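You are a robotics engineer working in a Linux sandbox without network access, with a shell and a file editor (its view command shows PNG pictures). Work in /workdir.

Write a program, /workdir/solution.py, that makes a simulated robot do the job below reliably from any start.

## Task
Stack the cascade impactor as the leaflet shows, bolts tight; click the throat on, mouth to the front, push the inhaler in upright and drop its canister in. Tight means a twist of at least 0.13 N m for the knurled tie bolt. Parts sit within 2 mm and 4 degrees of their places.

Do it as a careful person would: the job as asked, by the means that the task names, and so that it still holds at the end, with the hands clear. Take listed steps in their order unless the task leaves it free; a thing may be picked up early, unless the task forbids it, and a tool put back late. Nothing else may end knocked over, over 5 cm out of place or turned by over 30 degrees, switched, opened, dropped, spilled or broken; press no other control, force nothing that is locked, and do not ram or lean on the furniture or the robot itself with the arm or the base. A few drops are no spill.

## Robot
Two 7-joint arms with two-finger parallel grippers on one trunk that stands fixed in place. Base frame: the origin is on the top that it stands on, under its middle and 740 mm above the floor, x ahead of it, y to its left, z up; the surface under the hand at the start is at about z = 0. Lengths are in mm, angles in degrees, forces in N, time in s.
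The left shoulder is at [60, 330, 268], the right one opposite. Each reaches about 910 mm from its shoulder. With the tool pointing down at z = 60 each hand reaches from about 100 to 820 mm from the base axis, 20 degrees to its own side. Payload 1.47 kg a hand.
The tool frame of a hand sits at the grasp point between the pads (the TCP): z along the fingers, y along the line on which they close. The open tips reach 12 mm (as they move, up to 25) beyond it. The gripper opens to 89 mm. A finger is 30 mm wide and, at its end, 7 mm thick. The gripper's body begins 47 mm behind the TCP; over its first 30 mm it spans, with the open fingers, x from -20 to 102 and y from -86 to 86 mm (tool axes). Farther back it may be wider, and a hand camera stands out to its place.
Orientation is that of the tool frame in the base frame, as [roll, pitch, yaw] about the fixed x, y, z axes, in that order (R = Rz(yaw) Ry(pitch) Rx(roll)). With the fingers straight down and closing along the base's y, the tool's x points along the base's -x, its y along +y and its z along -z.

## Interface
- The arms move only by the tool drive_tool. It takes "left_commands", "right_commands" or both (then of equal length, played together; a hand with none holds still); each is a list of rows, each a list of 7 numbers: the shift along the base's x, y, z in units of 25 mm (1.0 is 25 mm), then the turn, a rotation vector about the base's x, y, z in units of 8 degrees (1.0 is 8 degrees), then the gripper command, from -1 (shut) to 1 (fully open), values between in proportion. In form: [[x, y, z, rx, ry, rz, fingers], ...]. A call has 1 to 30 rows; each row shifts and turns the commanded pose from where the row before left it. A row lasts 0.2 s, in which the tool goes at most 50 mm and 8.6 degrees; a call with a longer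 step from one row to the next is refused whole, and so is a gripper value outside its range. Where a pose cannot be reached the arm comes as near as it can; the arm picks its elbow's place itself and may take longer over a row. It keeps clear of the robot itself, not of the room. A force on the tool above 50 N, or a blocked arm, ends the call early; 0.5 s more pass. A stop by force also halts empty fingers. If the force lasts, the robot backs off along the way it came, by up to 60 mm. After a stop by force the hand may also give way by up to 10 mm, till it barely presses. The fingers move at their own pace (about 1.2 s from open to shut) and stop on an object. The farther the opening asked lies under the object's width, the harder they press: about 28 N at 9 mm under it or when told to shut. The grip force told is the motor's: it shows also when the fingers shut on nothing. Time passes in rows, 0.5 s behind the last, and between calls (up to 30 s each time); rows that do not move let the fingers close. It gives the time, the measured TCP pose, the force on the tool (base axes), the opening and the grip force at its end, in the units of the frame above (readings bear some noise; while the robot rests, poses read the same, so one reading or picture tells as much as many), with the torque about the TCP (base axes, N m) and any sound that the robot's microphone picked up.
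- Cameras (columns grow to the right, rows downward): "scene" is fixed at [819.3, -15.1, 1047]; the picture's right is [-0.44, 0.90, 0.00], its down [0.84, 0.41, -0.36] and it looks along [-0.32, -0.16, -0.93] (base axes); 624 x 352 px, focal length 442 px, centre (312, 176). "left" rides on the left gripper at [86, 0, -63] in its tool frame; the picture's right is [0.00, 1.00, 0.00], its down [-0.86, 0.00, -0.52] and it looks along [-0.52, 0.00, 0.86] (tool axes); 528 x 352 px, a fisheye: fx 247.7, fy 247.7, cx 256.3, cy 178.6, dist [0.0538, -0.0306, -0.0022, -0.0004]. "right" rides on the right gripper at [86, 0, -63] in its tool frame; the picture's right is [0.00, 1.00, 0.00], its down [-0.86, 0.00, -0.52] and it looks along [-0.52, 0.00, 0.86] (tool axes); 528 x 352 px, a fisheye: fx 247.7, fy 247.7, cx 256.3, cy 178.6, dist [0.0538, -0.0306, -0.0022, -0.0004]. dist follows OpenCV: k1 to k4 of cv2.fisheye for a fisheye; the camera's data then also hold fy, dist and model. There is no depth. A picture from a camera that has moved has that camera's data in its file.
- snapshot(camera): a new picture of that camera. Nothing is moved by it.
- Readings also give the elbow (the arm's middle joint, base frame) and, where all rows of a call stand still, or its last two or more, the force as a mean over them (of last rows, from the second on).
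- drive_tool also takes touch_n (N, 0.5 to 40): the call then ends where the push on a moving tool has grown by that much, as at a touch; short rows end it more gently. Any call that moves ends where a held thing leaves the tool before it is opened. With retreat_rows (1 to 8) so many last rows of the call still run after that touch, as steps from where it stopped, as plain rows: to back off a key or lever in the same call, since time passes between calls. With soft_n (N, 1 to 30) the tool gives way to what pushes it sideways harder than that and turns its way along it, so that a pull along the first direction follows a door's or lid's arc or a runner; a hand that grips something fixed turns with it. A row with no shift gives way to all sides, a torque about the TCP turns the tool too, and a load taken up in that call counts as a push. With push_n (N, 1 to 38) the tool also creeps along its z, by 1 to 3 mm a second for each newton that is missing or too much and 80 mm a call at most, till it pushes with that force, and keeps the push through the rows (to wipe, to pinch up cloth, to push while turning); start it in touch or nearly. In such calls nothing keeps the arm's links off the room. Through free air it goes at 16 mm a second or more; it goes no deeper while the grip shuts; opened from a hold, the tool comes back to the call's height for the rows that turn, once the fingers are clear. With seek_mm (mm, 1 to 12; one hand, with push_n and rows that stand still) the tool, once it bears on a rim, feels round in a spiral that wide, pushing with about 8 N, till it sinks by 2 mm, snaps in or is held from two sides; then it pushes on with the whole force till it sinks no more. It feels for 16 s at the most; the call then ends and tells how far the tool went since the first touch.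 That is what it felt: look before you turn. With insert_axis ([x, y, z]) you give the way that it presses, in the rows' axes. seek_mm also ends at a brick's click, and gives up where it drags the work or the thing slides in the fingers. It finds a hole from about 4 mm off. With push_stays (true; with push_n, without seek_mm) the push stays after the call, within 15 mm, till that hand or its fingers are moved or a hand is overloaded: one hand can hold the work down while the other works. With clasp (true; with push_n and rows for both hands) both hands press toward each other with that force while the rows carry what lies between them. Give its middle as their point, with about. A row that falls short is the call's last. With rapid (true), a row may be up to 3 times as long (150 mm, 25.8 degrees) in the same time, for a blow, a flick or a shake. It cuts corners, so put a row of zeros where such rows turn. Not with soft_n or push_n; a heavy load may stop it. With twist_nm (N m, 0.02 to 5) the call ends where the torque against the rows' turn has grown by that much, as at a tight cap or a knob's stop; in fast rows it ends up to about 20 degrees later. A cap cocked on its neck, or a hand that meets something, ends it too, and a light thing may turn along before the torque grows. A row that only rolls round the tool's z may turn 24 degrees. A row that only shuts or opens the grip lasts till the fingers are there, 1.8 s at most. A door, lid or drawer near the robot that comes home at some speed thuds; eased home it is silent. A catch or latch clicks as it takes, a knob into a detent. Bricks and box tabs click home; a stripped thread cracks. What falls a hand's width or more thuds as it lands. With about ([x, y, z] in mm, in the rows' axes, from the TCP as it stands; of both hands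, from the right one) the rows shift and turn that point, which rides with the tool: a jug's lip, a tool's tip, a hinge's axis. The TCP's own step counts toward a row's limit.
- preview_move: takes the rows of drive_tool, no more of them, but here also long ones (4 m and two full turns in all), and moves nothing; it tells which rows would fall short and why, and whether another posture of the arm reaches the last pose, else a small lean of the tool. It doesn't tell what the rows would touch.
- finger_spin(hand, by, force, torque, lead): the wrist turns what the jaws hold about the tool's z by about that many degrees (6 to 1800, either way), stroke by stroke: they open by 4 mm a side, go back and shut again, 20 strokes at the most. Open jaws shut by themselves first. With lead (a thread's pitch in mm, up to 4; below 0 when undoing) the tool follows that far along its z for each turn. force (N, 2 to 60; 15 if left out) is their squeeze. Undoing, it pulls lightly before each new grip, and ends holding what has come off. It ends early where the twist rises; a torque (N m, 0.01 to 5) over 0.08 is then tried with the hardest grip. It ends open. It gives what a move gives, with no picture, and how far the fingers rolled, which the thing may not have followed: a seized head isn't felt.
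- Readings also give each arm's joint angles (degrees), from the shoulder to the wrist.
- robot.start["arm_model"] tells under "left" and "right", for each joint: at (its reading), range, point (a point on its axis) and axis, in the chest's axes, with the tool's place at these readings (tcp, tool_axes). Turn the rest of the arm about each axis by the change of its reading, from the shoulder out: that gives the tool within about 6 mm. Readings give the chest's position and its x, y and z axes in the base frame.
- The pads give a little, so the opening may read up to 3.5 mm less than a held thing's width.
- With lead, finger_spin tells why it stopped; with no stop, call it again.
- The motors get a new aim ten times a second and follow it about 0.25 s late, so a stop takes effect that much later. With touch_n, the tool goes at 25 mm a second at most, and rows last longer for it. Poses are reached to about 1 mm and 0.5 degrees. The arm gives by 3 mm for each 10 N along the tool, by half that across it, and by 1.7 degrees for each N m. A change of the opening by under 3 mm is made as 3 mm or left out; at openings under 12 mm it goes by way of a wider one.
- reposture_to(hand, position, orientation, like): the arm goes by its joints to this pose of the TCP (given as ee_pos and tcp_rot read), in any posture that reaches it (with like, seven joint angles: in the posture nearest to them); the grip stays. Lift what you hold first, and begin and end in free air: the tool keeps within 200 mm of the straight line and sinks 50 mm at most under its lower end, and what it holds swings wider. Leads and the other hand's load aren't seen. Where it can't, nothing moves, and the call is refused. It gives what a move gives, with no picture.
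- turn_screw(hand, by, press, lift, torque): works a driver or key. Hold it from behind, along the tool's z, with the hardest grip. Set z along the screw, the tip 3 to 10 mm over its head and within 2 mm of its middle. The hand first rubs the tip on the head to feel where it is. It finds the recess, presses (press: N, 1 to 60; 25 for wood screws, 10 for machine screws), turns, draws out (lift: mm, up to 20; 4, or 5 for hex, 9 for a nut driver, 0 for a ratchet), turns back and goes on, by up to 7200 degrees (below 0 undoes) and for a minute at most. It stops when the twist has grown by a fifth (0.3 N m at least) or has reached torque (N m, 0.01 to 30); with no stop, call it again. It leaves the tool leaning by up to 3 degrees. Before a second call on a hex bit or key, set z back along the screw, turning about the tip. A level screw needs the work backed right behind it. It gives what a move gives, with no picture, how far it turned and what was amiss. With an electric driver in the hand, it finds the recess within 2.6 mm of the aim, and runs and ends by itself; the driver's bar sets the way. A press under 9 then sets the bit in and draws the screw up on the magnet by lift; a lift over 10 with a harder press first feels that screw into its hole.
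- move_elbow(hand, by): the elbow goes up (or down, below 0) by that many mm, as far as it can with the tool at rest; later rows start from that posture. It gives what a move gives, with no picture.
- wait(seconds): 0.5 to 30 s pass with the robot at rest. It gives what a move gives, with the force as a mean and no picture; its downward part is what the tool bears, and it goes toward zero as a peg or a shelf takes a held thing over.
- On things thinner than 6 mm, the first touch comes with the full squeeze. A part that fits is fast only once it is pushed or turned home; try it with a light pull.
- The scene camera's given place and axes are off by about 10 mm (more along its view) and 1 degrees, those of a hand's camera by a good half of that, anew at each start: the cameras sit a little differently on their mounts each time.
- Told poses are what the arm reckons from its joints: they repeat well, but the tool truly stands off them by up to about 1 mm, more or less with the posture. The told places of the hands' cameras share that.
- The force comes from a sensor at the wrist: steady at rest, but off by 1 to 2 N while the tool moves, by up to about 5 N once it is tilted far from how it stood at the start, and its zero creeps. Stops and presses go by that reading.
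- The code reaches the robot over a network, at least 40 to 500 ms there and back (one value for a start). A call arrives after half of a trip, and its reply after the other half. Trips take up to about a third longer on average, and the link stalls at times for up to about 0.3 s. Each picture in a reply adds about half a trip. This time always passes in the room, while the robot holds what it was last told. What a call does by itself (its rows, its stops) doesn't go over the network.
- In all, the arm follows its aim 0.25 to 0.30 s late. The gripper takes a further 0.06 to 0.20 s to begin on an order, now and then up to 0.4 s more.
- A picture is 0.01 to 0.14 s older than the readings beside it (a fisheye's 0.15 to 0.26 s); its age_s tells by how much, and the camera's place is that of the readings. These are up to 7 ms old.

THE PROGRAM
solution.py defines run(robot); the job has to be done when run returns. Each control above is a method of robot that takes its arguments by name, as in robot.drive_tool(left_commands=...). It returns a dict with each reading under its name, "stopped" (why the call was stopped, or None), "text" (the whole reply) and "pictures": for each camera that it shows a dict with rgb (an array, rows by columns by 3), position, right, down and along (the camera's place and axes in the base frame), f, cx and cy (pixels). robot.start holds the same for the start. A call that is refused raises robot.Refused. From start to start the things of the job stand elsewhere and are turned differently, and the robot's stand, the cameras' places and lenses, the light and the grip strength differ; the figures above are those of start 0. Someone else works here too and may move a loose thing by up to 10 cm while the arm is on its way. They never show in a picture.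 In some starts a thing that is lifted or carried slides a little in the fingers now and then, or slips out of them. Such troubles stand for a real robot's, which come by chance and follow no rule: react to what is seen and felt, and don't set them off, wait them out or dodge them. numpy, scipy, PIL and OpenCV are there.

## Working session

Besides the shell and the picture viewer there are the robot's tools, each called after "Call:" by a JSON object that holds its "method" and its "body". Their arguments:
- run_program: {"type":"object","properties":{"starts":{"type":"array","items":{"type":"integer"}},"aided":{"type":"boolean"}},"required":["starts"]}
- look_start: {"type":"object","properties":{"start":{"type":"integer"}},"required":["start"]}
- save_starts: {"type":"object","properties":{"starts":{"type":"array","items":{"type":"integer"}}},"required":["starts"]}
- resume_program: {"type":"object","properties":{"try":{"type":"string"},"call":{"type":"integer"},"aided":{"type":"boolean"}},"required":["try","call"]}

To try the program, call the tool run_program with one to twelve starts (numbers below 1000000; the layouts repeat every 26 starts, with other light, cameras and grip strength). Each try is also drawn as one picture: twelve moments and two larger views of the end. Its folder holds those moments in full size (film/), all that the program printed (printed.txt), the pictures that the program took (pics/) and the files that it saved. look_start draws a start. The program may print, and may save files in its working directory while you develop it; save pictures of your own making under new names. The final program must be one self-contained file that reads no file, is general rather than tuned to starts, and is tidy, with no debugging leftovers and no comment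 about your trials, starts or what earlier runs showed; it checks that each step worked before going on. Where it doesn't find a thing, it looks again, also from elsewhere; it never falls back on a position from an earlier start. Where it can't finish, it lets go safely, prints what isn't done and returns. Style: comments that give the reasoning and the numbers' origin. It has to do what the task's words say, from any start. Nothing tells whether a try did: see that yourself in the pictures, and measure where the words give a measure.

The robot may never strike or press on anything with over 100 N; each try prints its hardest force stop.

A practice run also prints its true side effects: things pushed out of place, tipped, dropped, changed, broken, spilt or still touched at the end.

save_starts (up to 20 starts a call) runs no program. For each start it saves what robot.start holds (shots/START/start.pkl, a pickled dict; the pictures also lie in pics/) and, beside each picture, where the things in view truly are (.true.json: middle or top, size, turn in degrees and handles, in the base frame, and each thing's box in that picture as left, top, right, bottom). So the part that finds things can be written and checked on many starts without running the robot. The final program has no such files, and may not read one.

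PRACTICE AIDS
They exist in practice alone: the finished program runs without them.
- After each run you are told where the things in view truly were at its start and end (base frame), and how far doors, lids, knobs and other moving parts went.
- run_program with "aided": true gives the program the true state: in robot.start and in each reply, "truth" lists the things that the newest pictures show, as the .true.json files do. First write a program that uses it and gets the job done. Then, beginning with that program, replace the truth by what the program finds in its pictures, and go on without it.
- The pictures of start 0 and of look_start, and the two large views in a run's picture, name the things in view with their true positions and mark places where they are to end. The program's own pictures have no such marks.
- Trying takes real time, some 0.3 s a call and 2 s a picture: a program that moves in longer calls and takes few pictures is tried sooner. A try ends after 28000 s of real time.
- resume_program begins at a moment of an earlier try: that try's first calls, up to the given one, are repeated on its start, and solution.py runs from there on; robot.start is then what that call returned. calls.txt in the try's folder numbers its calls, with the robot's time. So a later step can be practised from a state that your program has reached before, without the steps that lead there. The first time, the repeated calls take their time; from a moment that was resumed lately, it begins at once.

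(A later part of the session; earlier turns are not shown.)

View /workdir/v/a.png

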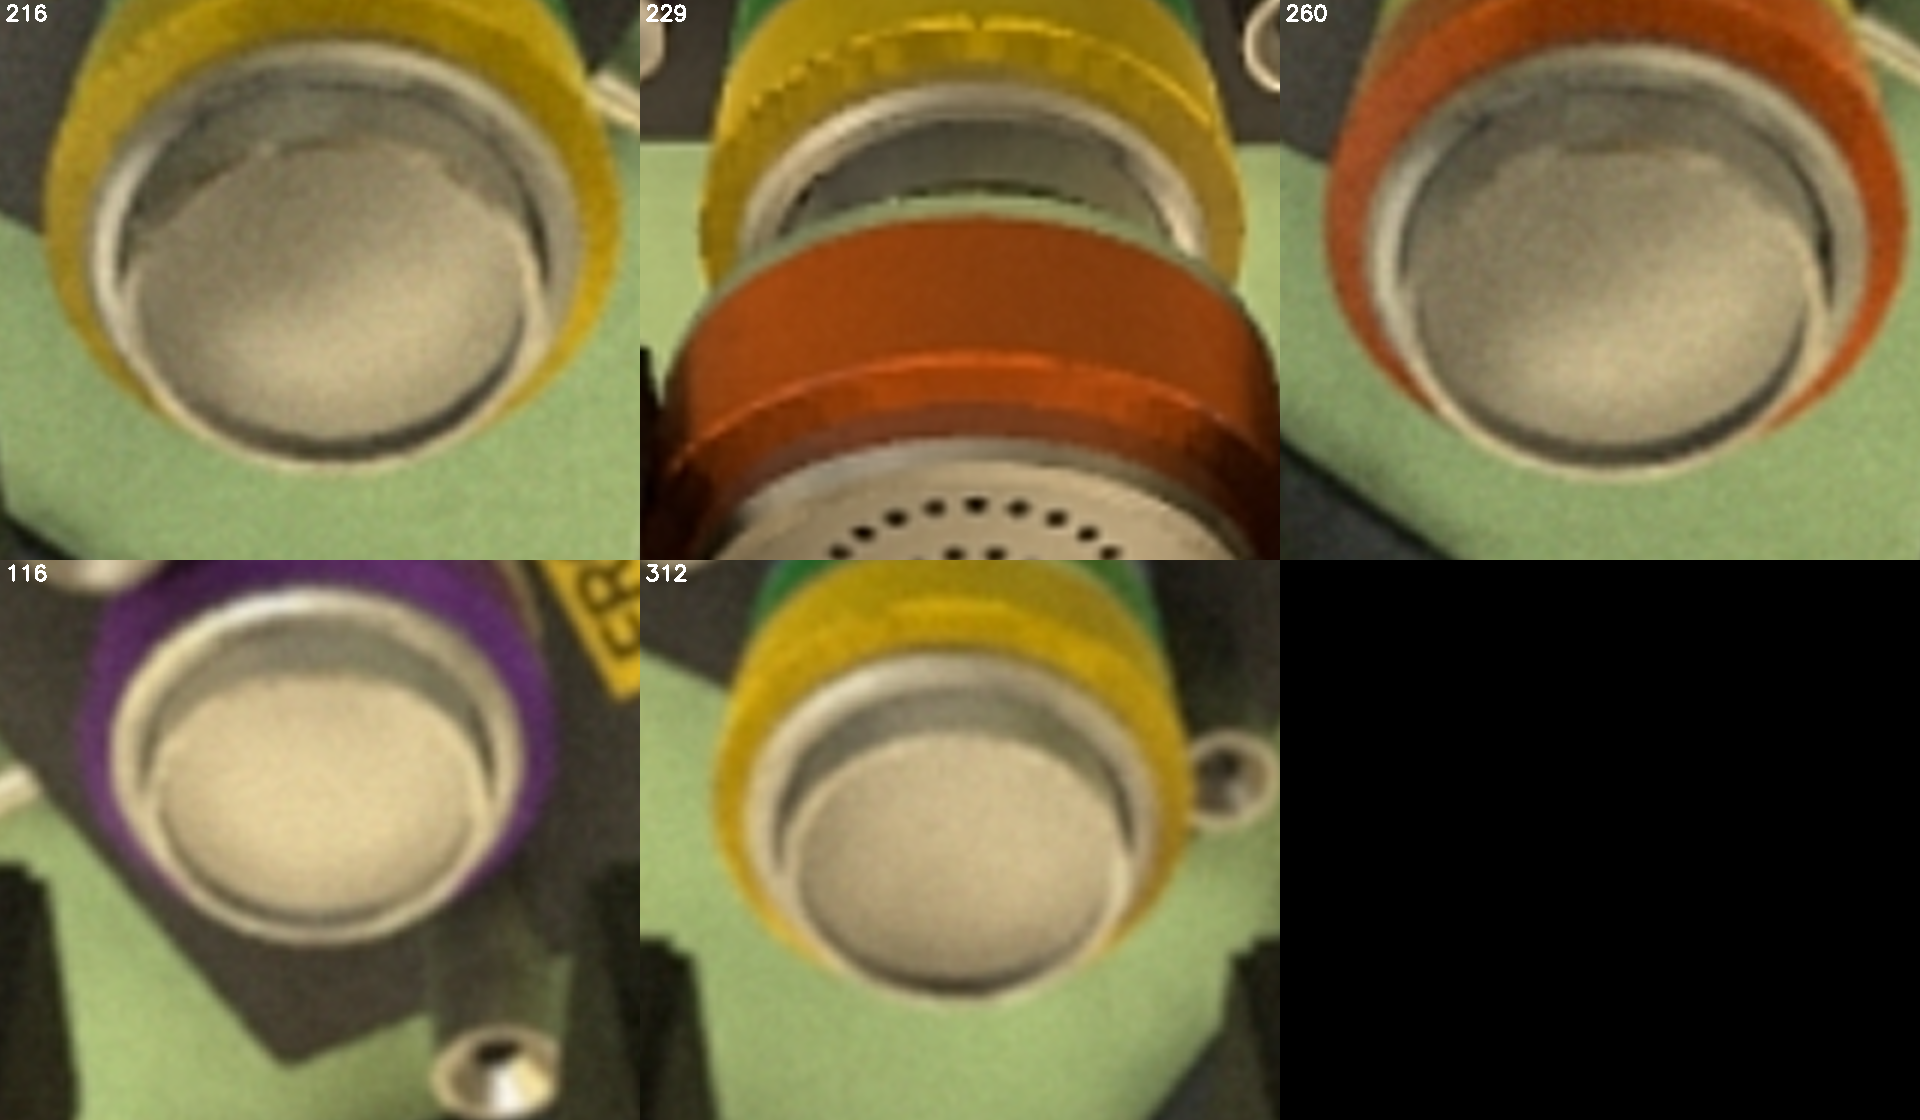

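Call:
{"method": "run_program", "body": {"starts": [210,216,217,218,220,221,222,223]}}

```text
start 210: the program ran to its end; ended at 96 s after 39 calls; force stops 0; side effects: none; picture: runs/046_start210/film.png
truly, at the start (base frame, mm): impactor base middle [504.0, -92.0, 26.0], turned 56.0 degrees; black filter cassette middle [616.0, 189.0, 14.0], turned 93.0 degrees; purple impactor stage middle [433.0, -428.0, 19.0], turned 87.0 degrees; collection cup middle [620.0, 121.0, 14.0], turned 93.0 degrees; blue impactor stage middle [520.0, -433.0, 19.0], turned 87.0 degrees; collection cup middle [623.0, 53.0, 14.0], turned 93.0 degrees; green impactor stage middle [438.0, -342.0, 19.0], turned 87.0 degrees; collection cup middle [617.0, -267.0, 14.0], turned 87.0 degrees; yellow impactor stage middle [530.0, -261.0, 19.0], turned 87.0 degrees; collection cup middle [612.0, -352.0, 14.0], turned 87.0 degrees; orange impactor stage middle [443.0, -256.0, 19.0], turned 87.0 degrees; collection cup middle [607.0, -437.0, 14.0], turned 87.0 degrees; red impactor stage middle [525.0, -347.0, 19.0], turned 87.0 degrees; inlet cone middle [449.0, 80.0, 26.0], turned 93.0 degrees; test inhaler middle [546.0, 62.0, 36.0], turned 93.0 degrees; test canister middle [545.0, 159.0, 36.0], turned 93.0 degrees
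truly, at the end (base frame, mm): impactor base middle [504.0, -92.0, 26.0], turned 56.0 degrees; black filter cassette middle [616.0, 189.0, 14.0], turned 93.0 degrees; purple impactor stage middle [433.0, -428.0, 19.0], turned 87.0 degrees; collection cup middle [620.0, 121.0, 14.0], turned 93.0 degrees; blue impactor stage middle [520.0, -433.0, 19.0], turned 87.0 degrees; collection cup middle [623.0, 53.0, 14.0], turned 93.0 degrees; green impactor stage middle [438.0, -342.0, 19.0], turned 87.0 degrees; collection cup middle [617.0, -267.0, 14.0], turned 87.0 degrees; yellow impactor stage middle [530.0, -261.0, 19.0], turned 87.0 degrees; collection cup middle [612.0, -352.0, 14.0], turned 87.0 degrees; orange impactor stage middle [443.0, -256.0, 19.0], turned 87.0 degrees; collection cup middle [607.0, -437.0, 14.0], turned 87.0 degrees; red impactor stage middle [525.0, -347.0, 19.0], turned 87.0 degrees; inlet cone middle [449.0, 80.0, 26.0], turned 93.0 degrees; test inhaler middle [546.0, 62.0, 36.0], turned 93.0 degrees; test canister middle [545.0, 159.0, 36.0], turned 93.0 degrees
Stopped: index -1 is out of bounds for axis 0 with size 0.
Not done: find the parts
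calls 39 real 162 cpu 14

start 216: the program ran to its end; ended at 1318 s after 781 calls; force stops 0; side effects: none; picture: runs/046_start216/film.png
truly, at the start (base frame, mm): impactor base middle [512.0, -120.0, 26.0], turned 101.0 degrees; black filter cassette middle [607.0, 183.0, 14.0], turned 90.0 degrees; purple impactor stage middle [446.0, -426.0, 19.0], turned 90.0 degrees; collection cup middle [606.0, 115.0, 14.0], turned 90.0 degrees; blue impactor stage middle [533.0, -426.0, 19.0], turned 90.0 degrees; collection cup middle [606.0, 47.0, 14.0], turned 90.0 degrees; green impactor stage middle [446.0, -340.0, 19.0], turned 90.0 degrees; collection cup middle [620.0, -255.0, 14.0], turned 90.0 degrees; yellow impactor stage middle [533.0, -254.0, 19.0], turned 90.0 degrees; collection cup middle [620.0, -340.0, 14.0], turned 90.0 degrees; orange impactor stage middle [446.0, -254.0, 19.0], turned 90.0 degrees; collection cup middle [620.0, -425.0, 14.0], turned 90.0 degrees; red impactor stage middle [533.0, -340.0, 19.0], turned 90.0 degrees; inlet cone middle [433.0, 84.0, 26.0], turned 90.0 degrees; test inhaler middle [529.0, 60.0, 36.0], turned 90.0 degrees; test canister middle [534.0, 157.0, 36.0], turned 90.0 degrees
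truly, at the end (base frame, mm): impactor base middle [512.0, -120.0, 26.0], turned 101.0 degrees; purple impactor stage middle [522.0, -118.0, 31.0], turned 175.0 degrees; blue impactor stage middle [522.0, -119.0, 49.0], turned 175.0 degrees; green impactor stage middle [521.0, -118.0, 67.0], turned 115.0 degrees; yellow impactor stage middle [521.0, -118.0, 85.0], turned 101.0 degrees; orange impactor stage middle [521.0, -118.0, 103.0], turned 101.0 degrees; red impactor stage middle [522.0, -118.0, 121.0], turned 115.0 degrees; inlet cone middle [522.0, -118.0, 145.0], turned 101.0 degrees; test inhaler middle [565.0, -110.0, 198.0], turned 100.0 degrees; test canister middle [574.0, -109.0, 213.0], turned -9.0 degrees; knurled tie bolt middle [515.0, -76.0, 103.0], turned -7.0 degrees; knurled tie bolt middle [530.0, -160.0, 103.0], turned -51.0 degrees; throat middle [532.0, -116.0, 175.0], turned 100.0 degrees; impactor leaflet middle [253.0, -368.0, 133.0], turned 85.0 degrees; stage board middle [530.0, -340.0, 4.0], turned 90.0 degrees; inlet board middle [511.0, 145.0, 33.0], turned 90.0 degrees
The bolts bear 0.18 and 0.25 N m.
The impactor is assembled.
calls 781 real 2393 cpu 54

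start 217: the program ran to its end; ended at 1520 s after 787 calls; force stops 0; side effects: none; picture: runs/046_start217/film.png
truly, at the start (base frame, mm): impactor base middle [525.0, -78.0, 26.0], turned 93.0 degrees; black filter cassette middle [623.0, 189.0, 14.0], turned 92.0 degrees; purple impactor stage middle [433.0, -429.0, 19.0], turned 91.0 degrees; collection cup middle [625.0, 121.0, 14.0], turned 92.0 degrees; blue impactor stage middle [520.0, -428.0, 19.0], turned 91.0 degrees; collection cup middle [628.0, 53.0, 14.0], turned 92.0 degrees; green impactor stage middle [431.0, -343.0, 19.0], turned 91.0 degrees; collection cup middle [604.0, -255.0, 14.0], turned 91.0 degrees; yellow impactor stage middle [517.0, -256.0, 19.0], turned 91.0 degrees; collection cup middle [605.0, -340.0, 14.0], turned 91.0 degrees; orange impactor stage middle [430.0, -257.0, 19.0], turned 91.0 degrees; collection cup middle [606.0, -425.0, 14.0], turned 91.0 degrees; red impactor stage middle [518.0, -342.0, 19.0], turned 91.0 degrees; inlet cone middle [454.0, 82.0, 26.0], turned 92.0 degrees; test inhaler middle [551.0, 63.0, 36.0], turned 92.0 degrees; test canister middle [551.0, 160.0, 36.0], turned 92.0 degrees
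truly, at the end (base frame, mm): impactor base middle [525.0, -78.0, 26.0], turned 93.0 degrees; purple impactor stage middle [536.0, -77.0, 31.0], turned 168.0 degrees; blue impactor stage middle [535.0, -77.0, 49.0], turned 168.0 degrees; green impactor stage middle [535.0, -76.0, 67.0], turned 123.0 degrees; yellow impactor stage middle [535.0, -76.0, 85.0], turned 108.0 degrees; orange impactor stage middle [535.0, -76.0, 103.0], turned 108.0 degrees; red impactor stage middle [535.0, -77.0, 121.0], turned 124.0 degrees; inlet cone middle [536.0, -77.0, 145.0], turned 93.0 degrees; test inhaler middle [580.0, -75.0, 198.0], turned 92.0 degrees; test canister middle [589.0, -75.0, 213.0], turned 127.0 degrees; knurled tie bolt middle [534.0, -35.0, 103.0], turned 73.0 degrees; knurled tie bolt middle [538.0, -121.0, 103.0], turned -32.0 degrees; throat middle [546.0, -77.0, 175.0], turned 93.0 degrees; impactor leaflet middle [258.0, -311.0, 133.0], turned 91.0 degrees; stage board middle [515.0, -342.0, 4.0], turned 91.0 degrees; inlet board middle [529.0, 147.0, 33.0], turned 92.0 degrees
The bolts bear 0.28 and 0.21 N m.
The impactor is assembled.
calls 787 real 2526 cpu 54

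start 218: the program ran to its end; ended at 1508 s after 897 calls; force stops 0; side effects: none; picture: runs/046_start218/film.png
truly, at the start (base frame, mm): impactor base middle [535.0, -101.0, 26.0], turned 80.0 degrees; black filter cassette middle [625.0, 183.0, 14.0], turned 90.0 degrees; purple impactor stage middle [446.0, -426.0, 19.0], turned 90.0 degrees; collection cup middle [625.0, 115.0, 14.0], turned 90.0 degrees; blue impactor stage middle [533.0, -426.0, 19.0], turned 90.0 degrees; collection cup middle [625.0, 47.0, 14.0], turned 90.0 degrees; green impactor stage middle [446.0, -340.0, 19.0], turned 90.0 degrees; collection cup middle [620.0, -255.0, 14.0], turned 90.0 degrees; yellow impactor stage middle [533.0, -254.0, 19.0], turned 90.0 degrees; collection cup middle [620.0, -340.0, 14.0], turned 90.0 degrees; orange impactor stage middle [446.0, -254.0, 19.0], turned 90.0 degrees; collection cup middle [620.0, -425.0, 14.0], turned 90.0 degrees; red impactor stage middle [533.0, -340.0, 19.0], turned 90.0 degrees; inlet cone middle [452.0, 83.0, 26.0], turned 90.0 degrees; test inhaler middle [548.0, 60.0, 36.0], turned 90.0 degrees; test canister middle [552.0, 157.0, 36.0], turned 90.0 degrees
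truly, at the end (base frame, mm): impactor base middle [536.0, -101.0, 26.0], turned 79.0 degrees; purple impactor stage middle [547.0, -103.0, 31.0], turned 154.0 degrees; blue impactor stage middle [546.0, -103.0, 49.0], turned 154.0 degrees; green impactor stage middle [546.0, -103.0, 67.0], turned 110.0 degrees; yellow impactor stage middle [546.0, -104.0, 85.0], turned 94.0 degrees; orange impactor stage middle [546.0, -103.0, 103.0], turned 94.0 degrees; red impactor stage middle [546.0, -103.0, 121.0], turned 109.0 degrees; inlet cone middle [546.0, -103.0, 145.0], turned 79.0 degrees; test inhaler middle [589.0, -111.0, 199.0], turned 78.0 degrees; test canister middle [598.0, -113.0, 213.0], turned 5.0 degrees; knurled tie bolt middle [555.0, -60.0, 103.0], turned -100.0 degrees; knurled tie bolt middle [539.0, -145.0, 103.0], turned -3.0 degrees; throat middle [556.0, -104.0, 175.0], turned 79.0 degrees; impactor leaflet middle [263.0, -301.0, 133.0], turned 91.0 degrees; stage board middle [530.0, -340.0, 4.0], turned 90.0 degrees; inlet board middle [530.0, 145.0, 33.0], turned 90.0 degrees
The bolts bear 0.20 and 0.21 N m.
The impactor is assembled.
calls 897 real 3175 cpu 50

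start 220: the program ran to its end; ended at 1508 s after 904 calls; force stops 0; side effects: none; picture: runs/046_start220/film.png
truly, at the start (base frame, mm): impactor base middle [501.0, -99.0, 26.0], turned 108.0 degrees; black filter cassette middle [620.0, 184.0, 14.0], turned 86.0 degrees; purple impactor stage middle [450.0, -432.0, 19.0], turned 89.0 degrees; collection cup middle [616.0, 116.0, 14.0], turned 86.0 degrees; blue impactor stage middle [537.0, -433.0, 19.0], turned 89.0 degrees; collection cup middle [611.0, 48.0, 14.0], turned 86.0 degrees; green impactor stage middle [451.0, -346.0, 19.0], turned 89.0 degrees; collection cup middle [626.0, -263.0, 14.0], turned 89.0 degrees; yellow impactor stage middle [539.0, -261.0, 19.0], turned 89.0 degrees; collection cup middle [625.0, -348.0, 14.0], turned 89.0 degrees; orange impactor stage middle [452.0, -260.0, 19.0], turned 89.0 degrees; collection cup middle [624.0, -433.0, 14.0], turned 89.0 degrees; red impactor stage middle [538.0, -347.0, 19.0], turned 89.0 degrees; inlet cone middle [441.0, 95.0, 26.0], turned 86.0 degrees; test inhaler middle [536.0, 66.0, 36.0], turned 86.0 degrees; test canister middle [545.0, 162.0, 36.0], turned 86.0 degrees
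truly, at the end (base frame, mm): impactor base middle [501.0, -97.0, 26.0], turned 108.0 degrees; purple impactor stage middle [512.0, -94.0, 31.0], turned -178.0 degrees; blue impactor stage middle [511.0, -95.0, 49.0], turned -178.0 degrees; green impactor stage middle [511.0, -95.0, 67.0], turned 123.0 degrees; yellow impactor stage middle [511.0, -95.0, 85.0], turned 109.0 degrees; orange impactor stage middle [511.0, -95.0, 103.0], turned 107.0 degrees; red impactor stage middle [511.0, -94.0, 121.0], turned 120.0 degrees; inlet cone middle [510.0, -94.0, 145.0], turned 108.0 degrees; test inhaler middle [552.0, -81.0, 199.0], turned 107.0 degrees; test canister middle [561.0, -78.0, 214.0], turned 124.0 degrees; knurled tie bolt middle [498.0, -53.0, 103.0], turned -11.0 degrees; knurled tie bolt middle [525.0, -135.0, 103.0], turned -64.0 degrees; throat middle [520.0, -91.0, 175.0], turned 108.0 degrees; impactor leaflet middle [246.0, -300.0, 133.0], turned 96.0 degrees; stage board middle [535.0, -347.0, 4.0], turned 89.0 degrees; inlet board middle [523.0, 152.0, 33.0], turned 86.0 degrees
The blue stage is set down, to be taken anew.
The cup has slipped out of the fingers.
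The bolts bear 0.24 and 0.18 N m.
The impactor is assembled.
calls 904 real 2682 cpu 72

start 221: the program ran to its end; ended at 1849 s after 911 calls; force stops 0; side effects: none; picture: runs/046_start221/film.png
truly, at the start (base frame, mm): impactor base middle [536.0, -55.0, 26.0], turned 58.0 degrees; black filter cassette middle [596.0, 241.0, 14.0], turned 91.0 degrees; purple impactor stage middle [463.0, -392.0, 19.0], turned 97.0 degrees; collection cup middle [598.0, 173.0, 14.0], turned 91.0 degrees; blue impactor stage middle [549.0, -381.0, 19.0], turned 97.0 degrees; collection cup middle [599.0, 105.0, 14.0], turned 91.0 degrees; green impactor stage middle [452.0, -306.0, 19.0], turned 97.0 degrees; collection cup middle [615.0, -200.0, 14.0], turned 97.0 degrees; yellow impactor stage middle [528.0, -210.0, 19.0], turned 97.0 degrees; collection cup middle [625.0, -285.0, 14.0], turned 97.0 degrees; orange impactor stage middle [442.0, -221.0, 19.0], turned 97.0 degrees; collection cup middle [636.0, -369.0, 14.0], turned 97.0 degrees; red impactor stage middle [539.0, -295.0, 19.0], turned 97.0 degrees; inlet cone middle [426.0, 137.0, 26.0], turned 91.0 degrees; test inhaler middle [522.0, 117.0, 36.0], turned 91.0 degrees; test canister middle [524.0, 214.0, 36.0], turned 91.0 degrees
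truly, at the end (base frame, mm): impactor base middle [537.0, -55.0, 26.0], turned 57.0 degrees; purple impactor stage middle [547.0, -61.0, 31.0], turned 139.0 degrees; blue impactor stage middle [547.0, -61.0, 49.0], turned 125.0 degrees; green impactor stage middle [546.0, -62.0, 67.0], turned 125.0 degrees; yellow impactor stage middle [546.0, -62.0, 85.0], turned 162.0 degrees; orange impactor stage middle [546.0, -61.0, 103.0], turned 110.0 degrees; red impactor stage middle [546.0, -61.0, 121.0], turned 125.0 degrees; inlet cone middle [546.0, -60.0, 145.0], turned 57.0 degrees; test inhaler middle [583.0, -83.0, 199.0], turned 57.0 degrees; test canister middle [591.0, -88.0, 214.0], turned 126.0 degrees; knurled tie bolt middle [569.0, -25.0, 103.0], turned -90.0 degrees; knurled tie bolt middle [523.0, -97.0, 103.0], turned -17.0 degrees; throat middle [555.0, -66.0, 175.0], turned 58.0 degrees; impactor leaflet middle [251.0, -312.0, 133.0], turned 94.0 degrees; stage board middle [536.0, -296.0, 4.0], turned 97.0 degrees; inlet board middle [502.0, 201.0, 33.0], turned 91.0 degrees
The yellow stage has slipped out of the fingers.
The cup has slipped out of the fingers.
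The cone has slipped out of the fingers.
The cone is set down, to be taken anew.
The bolts bear 0.20 and 0.26 N m.
The impactor is assembled.
calls 911 real 3377 cpu 216

start 222: the program ran to its end; ended at 1175 s after 513 calls; force stops 0; side effects: none; picture: runs/046_start222/film.png
truly, at the start (base frame, mm): impactor base middle [505.0, -99.0, 26.0], turned 93.0 degrees; black filter cassette middle [613.0, 176.0, 14.0], turned 88.0 degrees; purple impactor stage middle [436.0, -443.0, 19.0], turned 96.0 degrees; collection cup middle [610.0, 108.0, 14.0], turned 88.0 degrees; blue impactor stage middle [522.0, -433.0, 19.0], turned 96.0 degrees; collection cup middle [607.0, 40.0, 14.0], turned 88.0 degrees; green impactor stage middle [426.0, -357.0, 19.0], turned 96.0 degrees; collection cup middle [590.0, -254.0, 14.0], turned 96.0 degrees; yellow impactor stage middle [503.0, -262.0, 19.0], turned 96.0 degrees; collection cup middle [599.0, -338.0, 14.0], turned 96.0 degrees; orange impactor stage middle [417.0, -272.0, 19.0], turned 96.0 degrees; collection cup middle [608.0, -423.0, 14.0], turned 96.0 degrees; red impactor stage middle [513.0, -348.0, 19.0], turned 96.0 degrees; inlet cone middle [436.0, 83.0, 26.0], turned 88.0 degrees; test inhaler middle [531.0, 56.0, 36.0], turned 88.0 degrees; test canister middle [539.0, 153.0, 36.0], turned 88.0 degrees
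truly, at the end (base frame, mm): impactor base middle [506.0, -99.0, 26.0], turned 93.0 degrees; purple impactor stage middle [517.0, -98.0, 31.0], turned 175.0 degrees; blue impactor stage middle [518.0, -98.0, 49.0], turned 175.0 degrees; green impactor stage middle [518.0, -98.0, 67.0], turned 130.0 degrees; yellow impactor stage middle [518.0, -98.0, 85.0], turned 113.0 degrees; orange impactor stage middle [517.0, -98.0, 103.0], turned 113.0 degrees; red impactor stage middle [517.0, -98.0, 121.0], turned 129.0 degrees; inlet cone middle [517.0, -99.0, 146.0], turned 93.0 degrees; test inhaler middle [531.0, 56.0, 36.0], turned 88.0 degrees; test canister middle [539.0, 153.0, 36.0], turned 88.0 degrees; knurled tie bolt middle [515.0, -55.0, 109.0], turned 179.0 degrees; knurled tie bolt middle [520.0, -141.0, 109.0], turned 46.0 degrees; throat middle [434.0, 180.0, 36.0], turned 88.0 degrees; stage board middle [510.0, -348.0, 4.0], turned 96.0 degrees; inlet board middle [517.0, 142.0, 33.0], turned 88.0 degrees; impactor leaflet middle [245.0, -373.0, 133.0], turned 88.0 degrees
Stopped: a bolt's head was not found.
Not done: tighten the bolts
calls 513 real 1736 cpu 237

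start 223: the program ran to its end; ended at 1681 s after 854 calls; force stops 0; side effects: none; picture: runs/046_start223/film.png
truly, at the start (base frame, mm): impactor base middle [522.0, -76.0, 26.0], turned 97.0 degrees; black filter cassette middle [625.0, 183.0, 14.0], turned 90.0 degrees; purple impactor stage middle [452.0, -432.0, 19.0], turned 103.0 degrees; collection cup middle [625.0, 115.0, 14.0], turned 90.0 degrees; blue impactor stage middle [537.0, -412.0, 19.0], turned 103.0 degrees; collection cup middle [625.0, 47.0, 14.0], turned 90.0 degrees; green impactor stage middle [433.0, -348.0, 19.0], turned 103.0 degrees; collection cup middle [584.0, -226.0, 14.0], turned 103.0 degrees; yellow impactor stage middle [499.0, -245.0, 19.0], turned 103.0 degrees; collection cup middle [603.0, -309.0, 14.0], turned 103.0 degrees; orange impactor stage middle [414.0, -264.0, 19.0], turned 103.0 degrees; collection cup middle [622.0, -392.0, 14.0], turned 103.0 degrees; red impactor stage middle [518.0, -329.0, 19.0], turned 103.0 degrees; inlet cone middle [452.0, 83.0, 26.0], turned 90.0 degrees; test inhaler middle [548.0, 60.0, 36.0], turned 90.0 degrees; test canister middle [552.0, 157.0, 36.0], turned 90.0 degrees
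truly, at the end (base frame, mm): impactor base middle [523.0, -75.0, 26.0], turned 96.0 degrees; purple impactor stage middle [534.0, -74.0, 31.0], turned -176.0 degrees; blue impactor stage middle [534.0, -75.0, 49.0], turned -177.0 degrees; green impactor stage middle [534.0, -74.0, 67.0], turned 123.0 degrees; yellow impactor stage middle [533.0, -74.0, 85.0], turned 107.0 degrees; orange impactor stage middle [533.0, -74.0, 103.0], turned 108.0 degrees; red impactor stage middle [533.0, -74.0, 121.0], turned 122.0 degrees; inlet cone middle [533.0, -74.0, 145.0], turned 96.0 degrees; test inhaler middle [576.0, -69.0, 199.0], turned 97.0 degrees; test canister middle [585.0, -68.0, 214.0], turned 124.0 degrees; knurled tie bolt middle [530.0, -32.0, 103.0], turned -105.0 degrees; knurled tie bolt middle [538.0, -117.0, 103.0], turned -3.0 degrees; throat middle [543.0, -73.0, 176.0], turned 96.0 degrees; impactor leaflet middle [234.0, -335.0, 133.0], turned 90.0 degrees; stage board middle [515.0, -329.0, 4.0], turned 103.0 degrees; inlet board middle [530.0, 145.0, 33.0], turned 90.0 degrees
The bolts bear 0.21 and 0.20 N m.
The impactor is assembled.
calls 854 real 2904 cpu 75
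```

```bash
cd /workdir; ls; wc -l src/*; tail -30 runs/046_start210/trace.txt; cat runs/046_start210/printed.txt
```

```text
build.sh
core.py
dev.py
dv.py
exp1.py
exp2.py
exp3.py
exp4.py
exp5.py
fitdev.py
harvest.py
lg.py
lib0.py
m1.py
m2.py
m3.py
m4.py
m5.py
main.py
pics
pv.py
replay.py
rp.py
runs
shots
solution.py
src
st.py
start0
t1.py
t10.py
t11.py
t12.py
t13.py
t14.py
t15.py
t16.py
t17.py
t18.py
t19.py
t2.py
t20.py
t21.py
t22.py
t23.py
t24.py
t25.py
t26.py
t27.py
t28.py
t29.py
t3.py
t30.py
t31.py
t32.py
t33.py
t34.py
t35.py
t36.py
t37.py
t38.py
t39.py
t4.py
t40.py
t41.py
t42.py
t43.py
t44.py
t45.py
t46.py
t47.py
t48.py
t49.py
t5.py
t50.py
t51.py
t52.py
t53.py
t54.py
t6.py
t7.py
t8.py
t9.py
tr.sh
v
v1.pkl
v2.pkl
v3.pkl
v5.pkl
vt.py
xb.sh
   168 src/a_geometry.py
   252 src/b_shapes.py
   153 src/c_view.py
   200 src/d_find.py
   171 src/e_arm.py
   176 src/f_parts.py
   267 src/g_bench.py
   318 src/h_handling.py
   344 src/i_job.py
  2049 total
    step()
    ~~~~^^
  File "solution.py", line 1235, in survey
    leaflet, score = Ground(views, self.leaflet.place, 50).find(LEAFLET)
                     ~~~~~~^^^^^^^^^^^^^^^^^^^^^^^^^^^^^^^
  File "solution.py", line 615, in __init__
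    redness -= np.percentile(redness[pale * shown > 0.5], 15)
               ~~~~~~~~~~~~~^^^^^^^^^^^^^^^^^^^^^^^^^^^^^^^^^
    return _quantile_unchecked(
        a, q, axis, out, overwrite_input, method, keepdims, weights)
    return _ureduce(a,
                    func=_quantile_ureduce_func,
    ...<5 lines>...
                    overwrite_input=overwrite_input,
                    method=method)
    r = func(a, **kwargs)
    result = _quantile(arr,
                       quantiles=q,
    ...<2 lines>...
                       out=out,
                       weights=wgt)
    slices_having_nans = np.isnan(arr[-1, ...])
                                  ~~~^^^^^^^^^
IndexError: index -1 is out of bounds for axis 0 with size 0

Stopped: index -1 is out of bounds for axis 0 with size 0.
Not done: find the parts
calls 39 real 162 cpu 14
```

```bash
cd /workdir; tail -60 runs/046_start222/trace.txt | cut -c1-250; cat runs/046_start222/printed.txt
```

```text
[394 776] search bolt [ 300. -140.    0.]
[401 814]    elbow right [-18. -48.  39. 140.  28.  82.  78.] [  8. -38.  21. 142.  13.  75.  93.] None
[402 814]    candidate [465.16 -51.75   9.36] tilt 89 yaw -92 0.60 9.36 -14.48
[402 814]    candidate [459.62 -47.89  21.96] tilt 99 yaw 88 0.63 21.96 -5.87
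[402 814]    candidate [430.86  14.3    8.71] tilt 96 yaw 171 0.58 8.71 -14.48
[402 814]    candidate [466.74 -49.2    6.21] tilt 93 yaw 90 0.62 6.21 -15.68
[402 814]    candidate [459.8  -56.56  22.65] tilt 101 yaw 86 0.55 22.65 0.71
[402 814]    candidate [465.58 -43.86  16.95] tilt 96 yaw 85 0.55 16.95 -7.42
[402 814]    candidate [461.66 -50.88  20.07] tilt 104 yaw 83 0.57 20.07 -11.19
[402 814]    candidate [443.29  13.03  10.44] tilt 80 yaw 176 0.58 10.44 -10.38
[402 814]    candidate [461.12 -82.53  23.85] tilt 78 yaw 103 0.62 23.85 -5.13
[402 814]    candidate [459.78 -68.1   23.33] tilt 57 yaw -103 0.56 23.33 -11.48
[402 814]    candidate [456.62 -43.11  26.88] tilt 88 yaw 94 0.56 26.88 9.80
[402 814]    candidate [ 467.78 -114.82   19.11] tilt 76 yaw 94 0.55 19.11 -11.85
[417 870]    candidate [517.54 -56.61 109.16] tilt 3 yaw 84 0.75 -32.84 -93.00
[417 870] search bolt [300. 140.   0.]
[424 893]    board [-0.9   0.44  0.  ] -0.01 0.76 0.81
[431 921] search bolt [ 540. -420.    0.]
[437 941]    board [0.11 4.66 0.  ] 0.01 0.84 0.81
[437 941] search bolt [ 300. -420.    0.]
[443 968]    elbow right [ 29. -57. -31. 147. -25.  86. -77.] [ -1. -48. -11. 148.  -8.  79. -96.] None
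[444 968] search bolt [540. 420.   0.]
[451 992] search bolt [300. 420.   0.]
[455 1011]    elbow left [-65. -50.  32. 144.  24.  82. -26.] [-42. -42.  16. 145.  11.  77. -12.] None
[458 1017]    elbow left [-71. -57.  31. 147.  26.  86.  76.] [-44. -48.  14. 148.  11.  79.  93.] None
[459 1017] search bolt [521.7  -55.31   0.  ]
[466 1044]    board [-0.92 -1.13  0.  ] -0.01 0.82 0.78
[466 1044]    candidate [588.19   5.99  13.77] tilt 87 yaw -2 0.57 13.77 -2.24
[466 1044]    candidate [575.71   5.75   6.02] tilt 88 yaw -175 0.55 6.02 -10.64
[466 1044]    candidate [428.3   12.76   3.4 ] tilt 91 yaw 177 0.56 3.40 -15.71
[469 1077]    elbow left [  1.  36.  45.  74. -25.  79. 123.] [ 17.  30.  19.  75. -10.  76. 115.] None
[473 1084]    elbow left [  7.  40.  35.  80. -24.  67.  13.] [ 10.  39.  30.  80. -20.  66.  12.] None
[476 1091]    elbow left [ -2.  43.  48.  85. -33.  67. -90.] [  21.   34.   15.   86.  -10.   62. -104.] None
[477 1091] found bolt [521.47 -55.51 109.1 ] 0.00 84.30
[477 1091] STEP tighten the bolts
[483 1114]    stack [517.04 -97.16] 2.91 0.87
[483 1114]    head [ 5.65 41.32 44.61] 0.33 61.73
[483 1114] search stack
[489 1124]    stack [516.96 -97.75] 3.21 0.80
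[493 1135]    stack [516.99 -96.93] 2.87 0.88
[493 1135]    head [ 5.86 43.35 40.61] 0.37 62.40
[493 1135] search stack
[499 1146]    stack [516.97 -97.85] 2.98 0.80
[503 1157]    stack [517.2  -97.52] 2.95 0.86
[503 1157]    head [ 5.66 41.78 44.38] 0.36 62.18
[503 1157] search stack
[509 1168]    stack [517.06 -98.  ] 3.06 0.82
[509 1168] TROUBLE Traceback (most recent call last):
  File "solution.py", line 2042, in run
    step()
    ~~~~^^
  File "solution.py", line 1894, in tighten_bolts
    self.run_down(bolt)
    ~~~~~~~~~~~~~^^^^^^
  File "solution.py", line 1853, in run_down
    arm = self.see_head(bolt)
  File "solution.py", line 1812, in see_head
    raise Trouble("a bolt's head was not found")
<run_path>.Trouble: a bolt's head was not found

Stopped: a bolt's head was not found.
Not done: tighten the bolts
calls 513 real 1736 cpu 237
```

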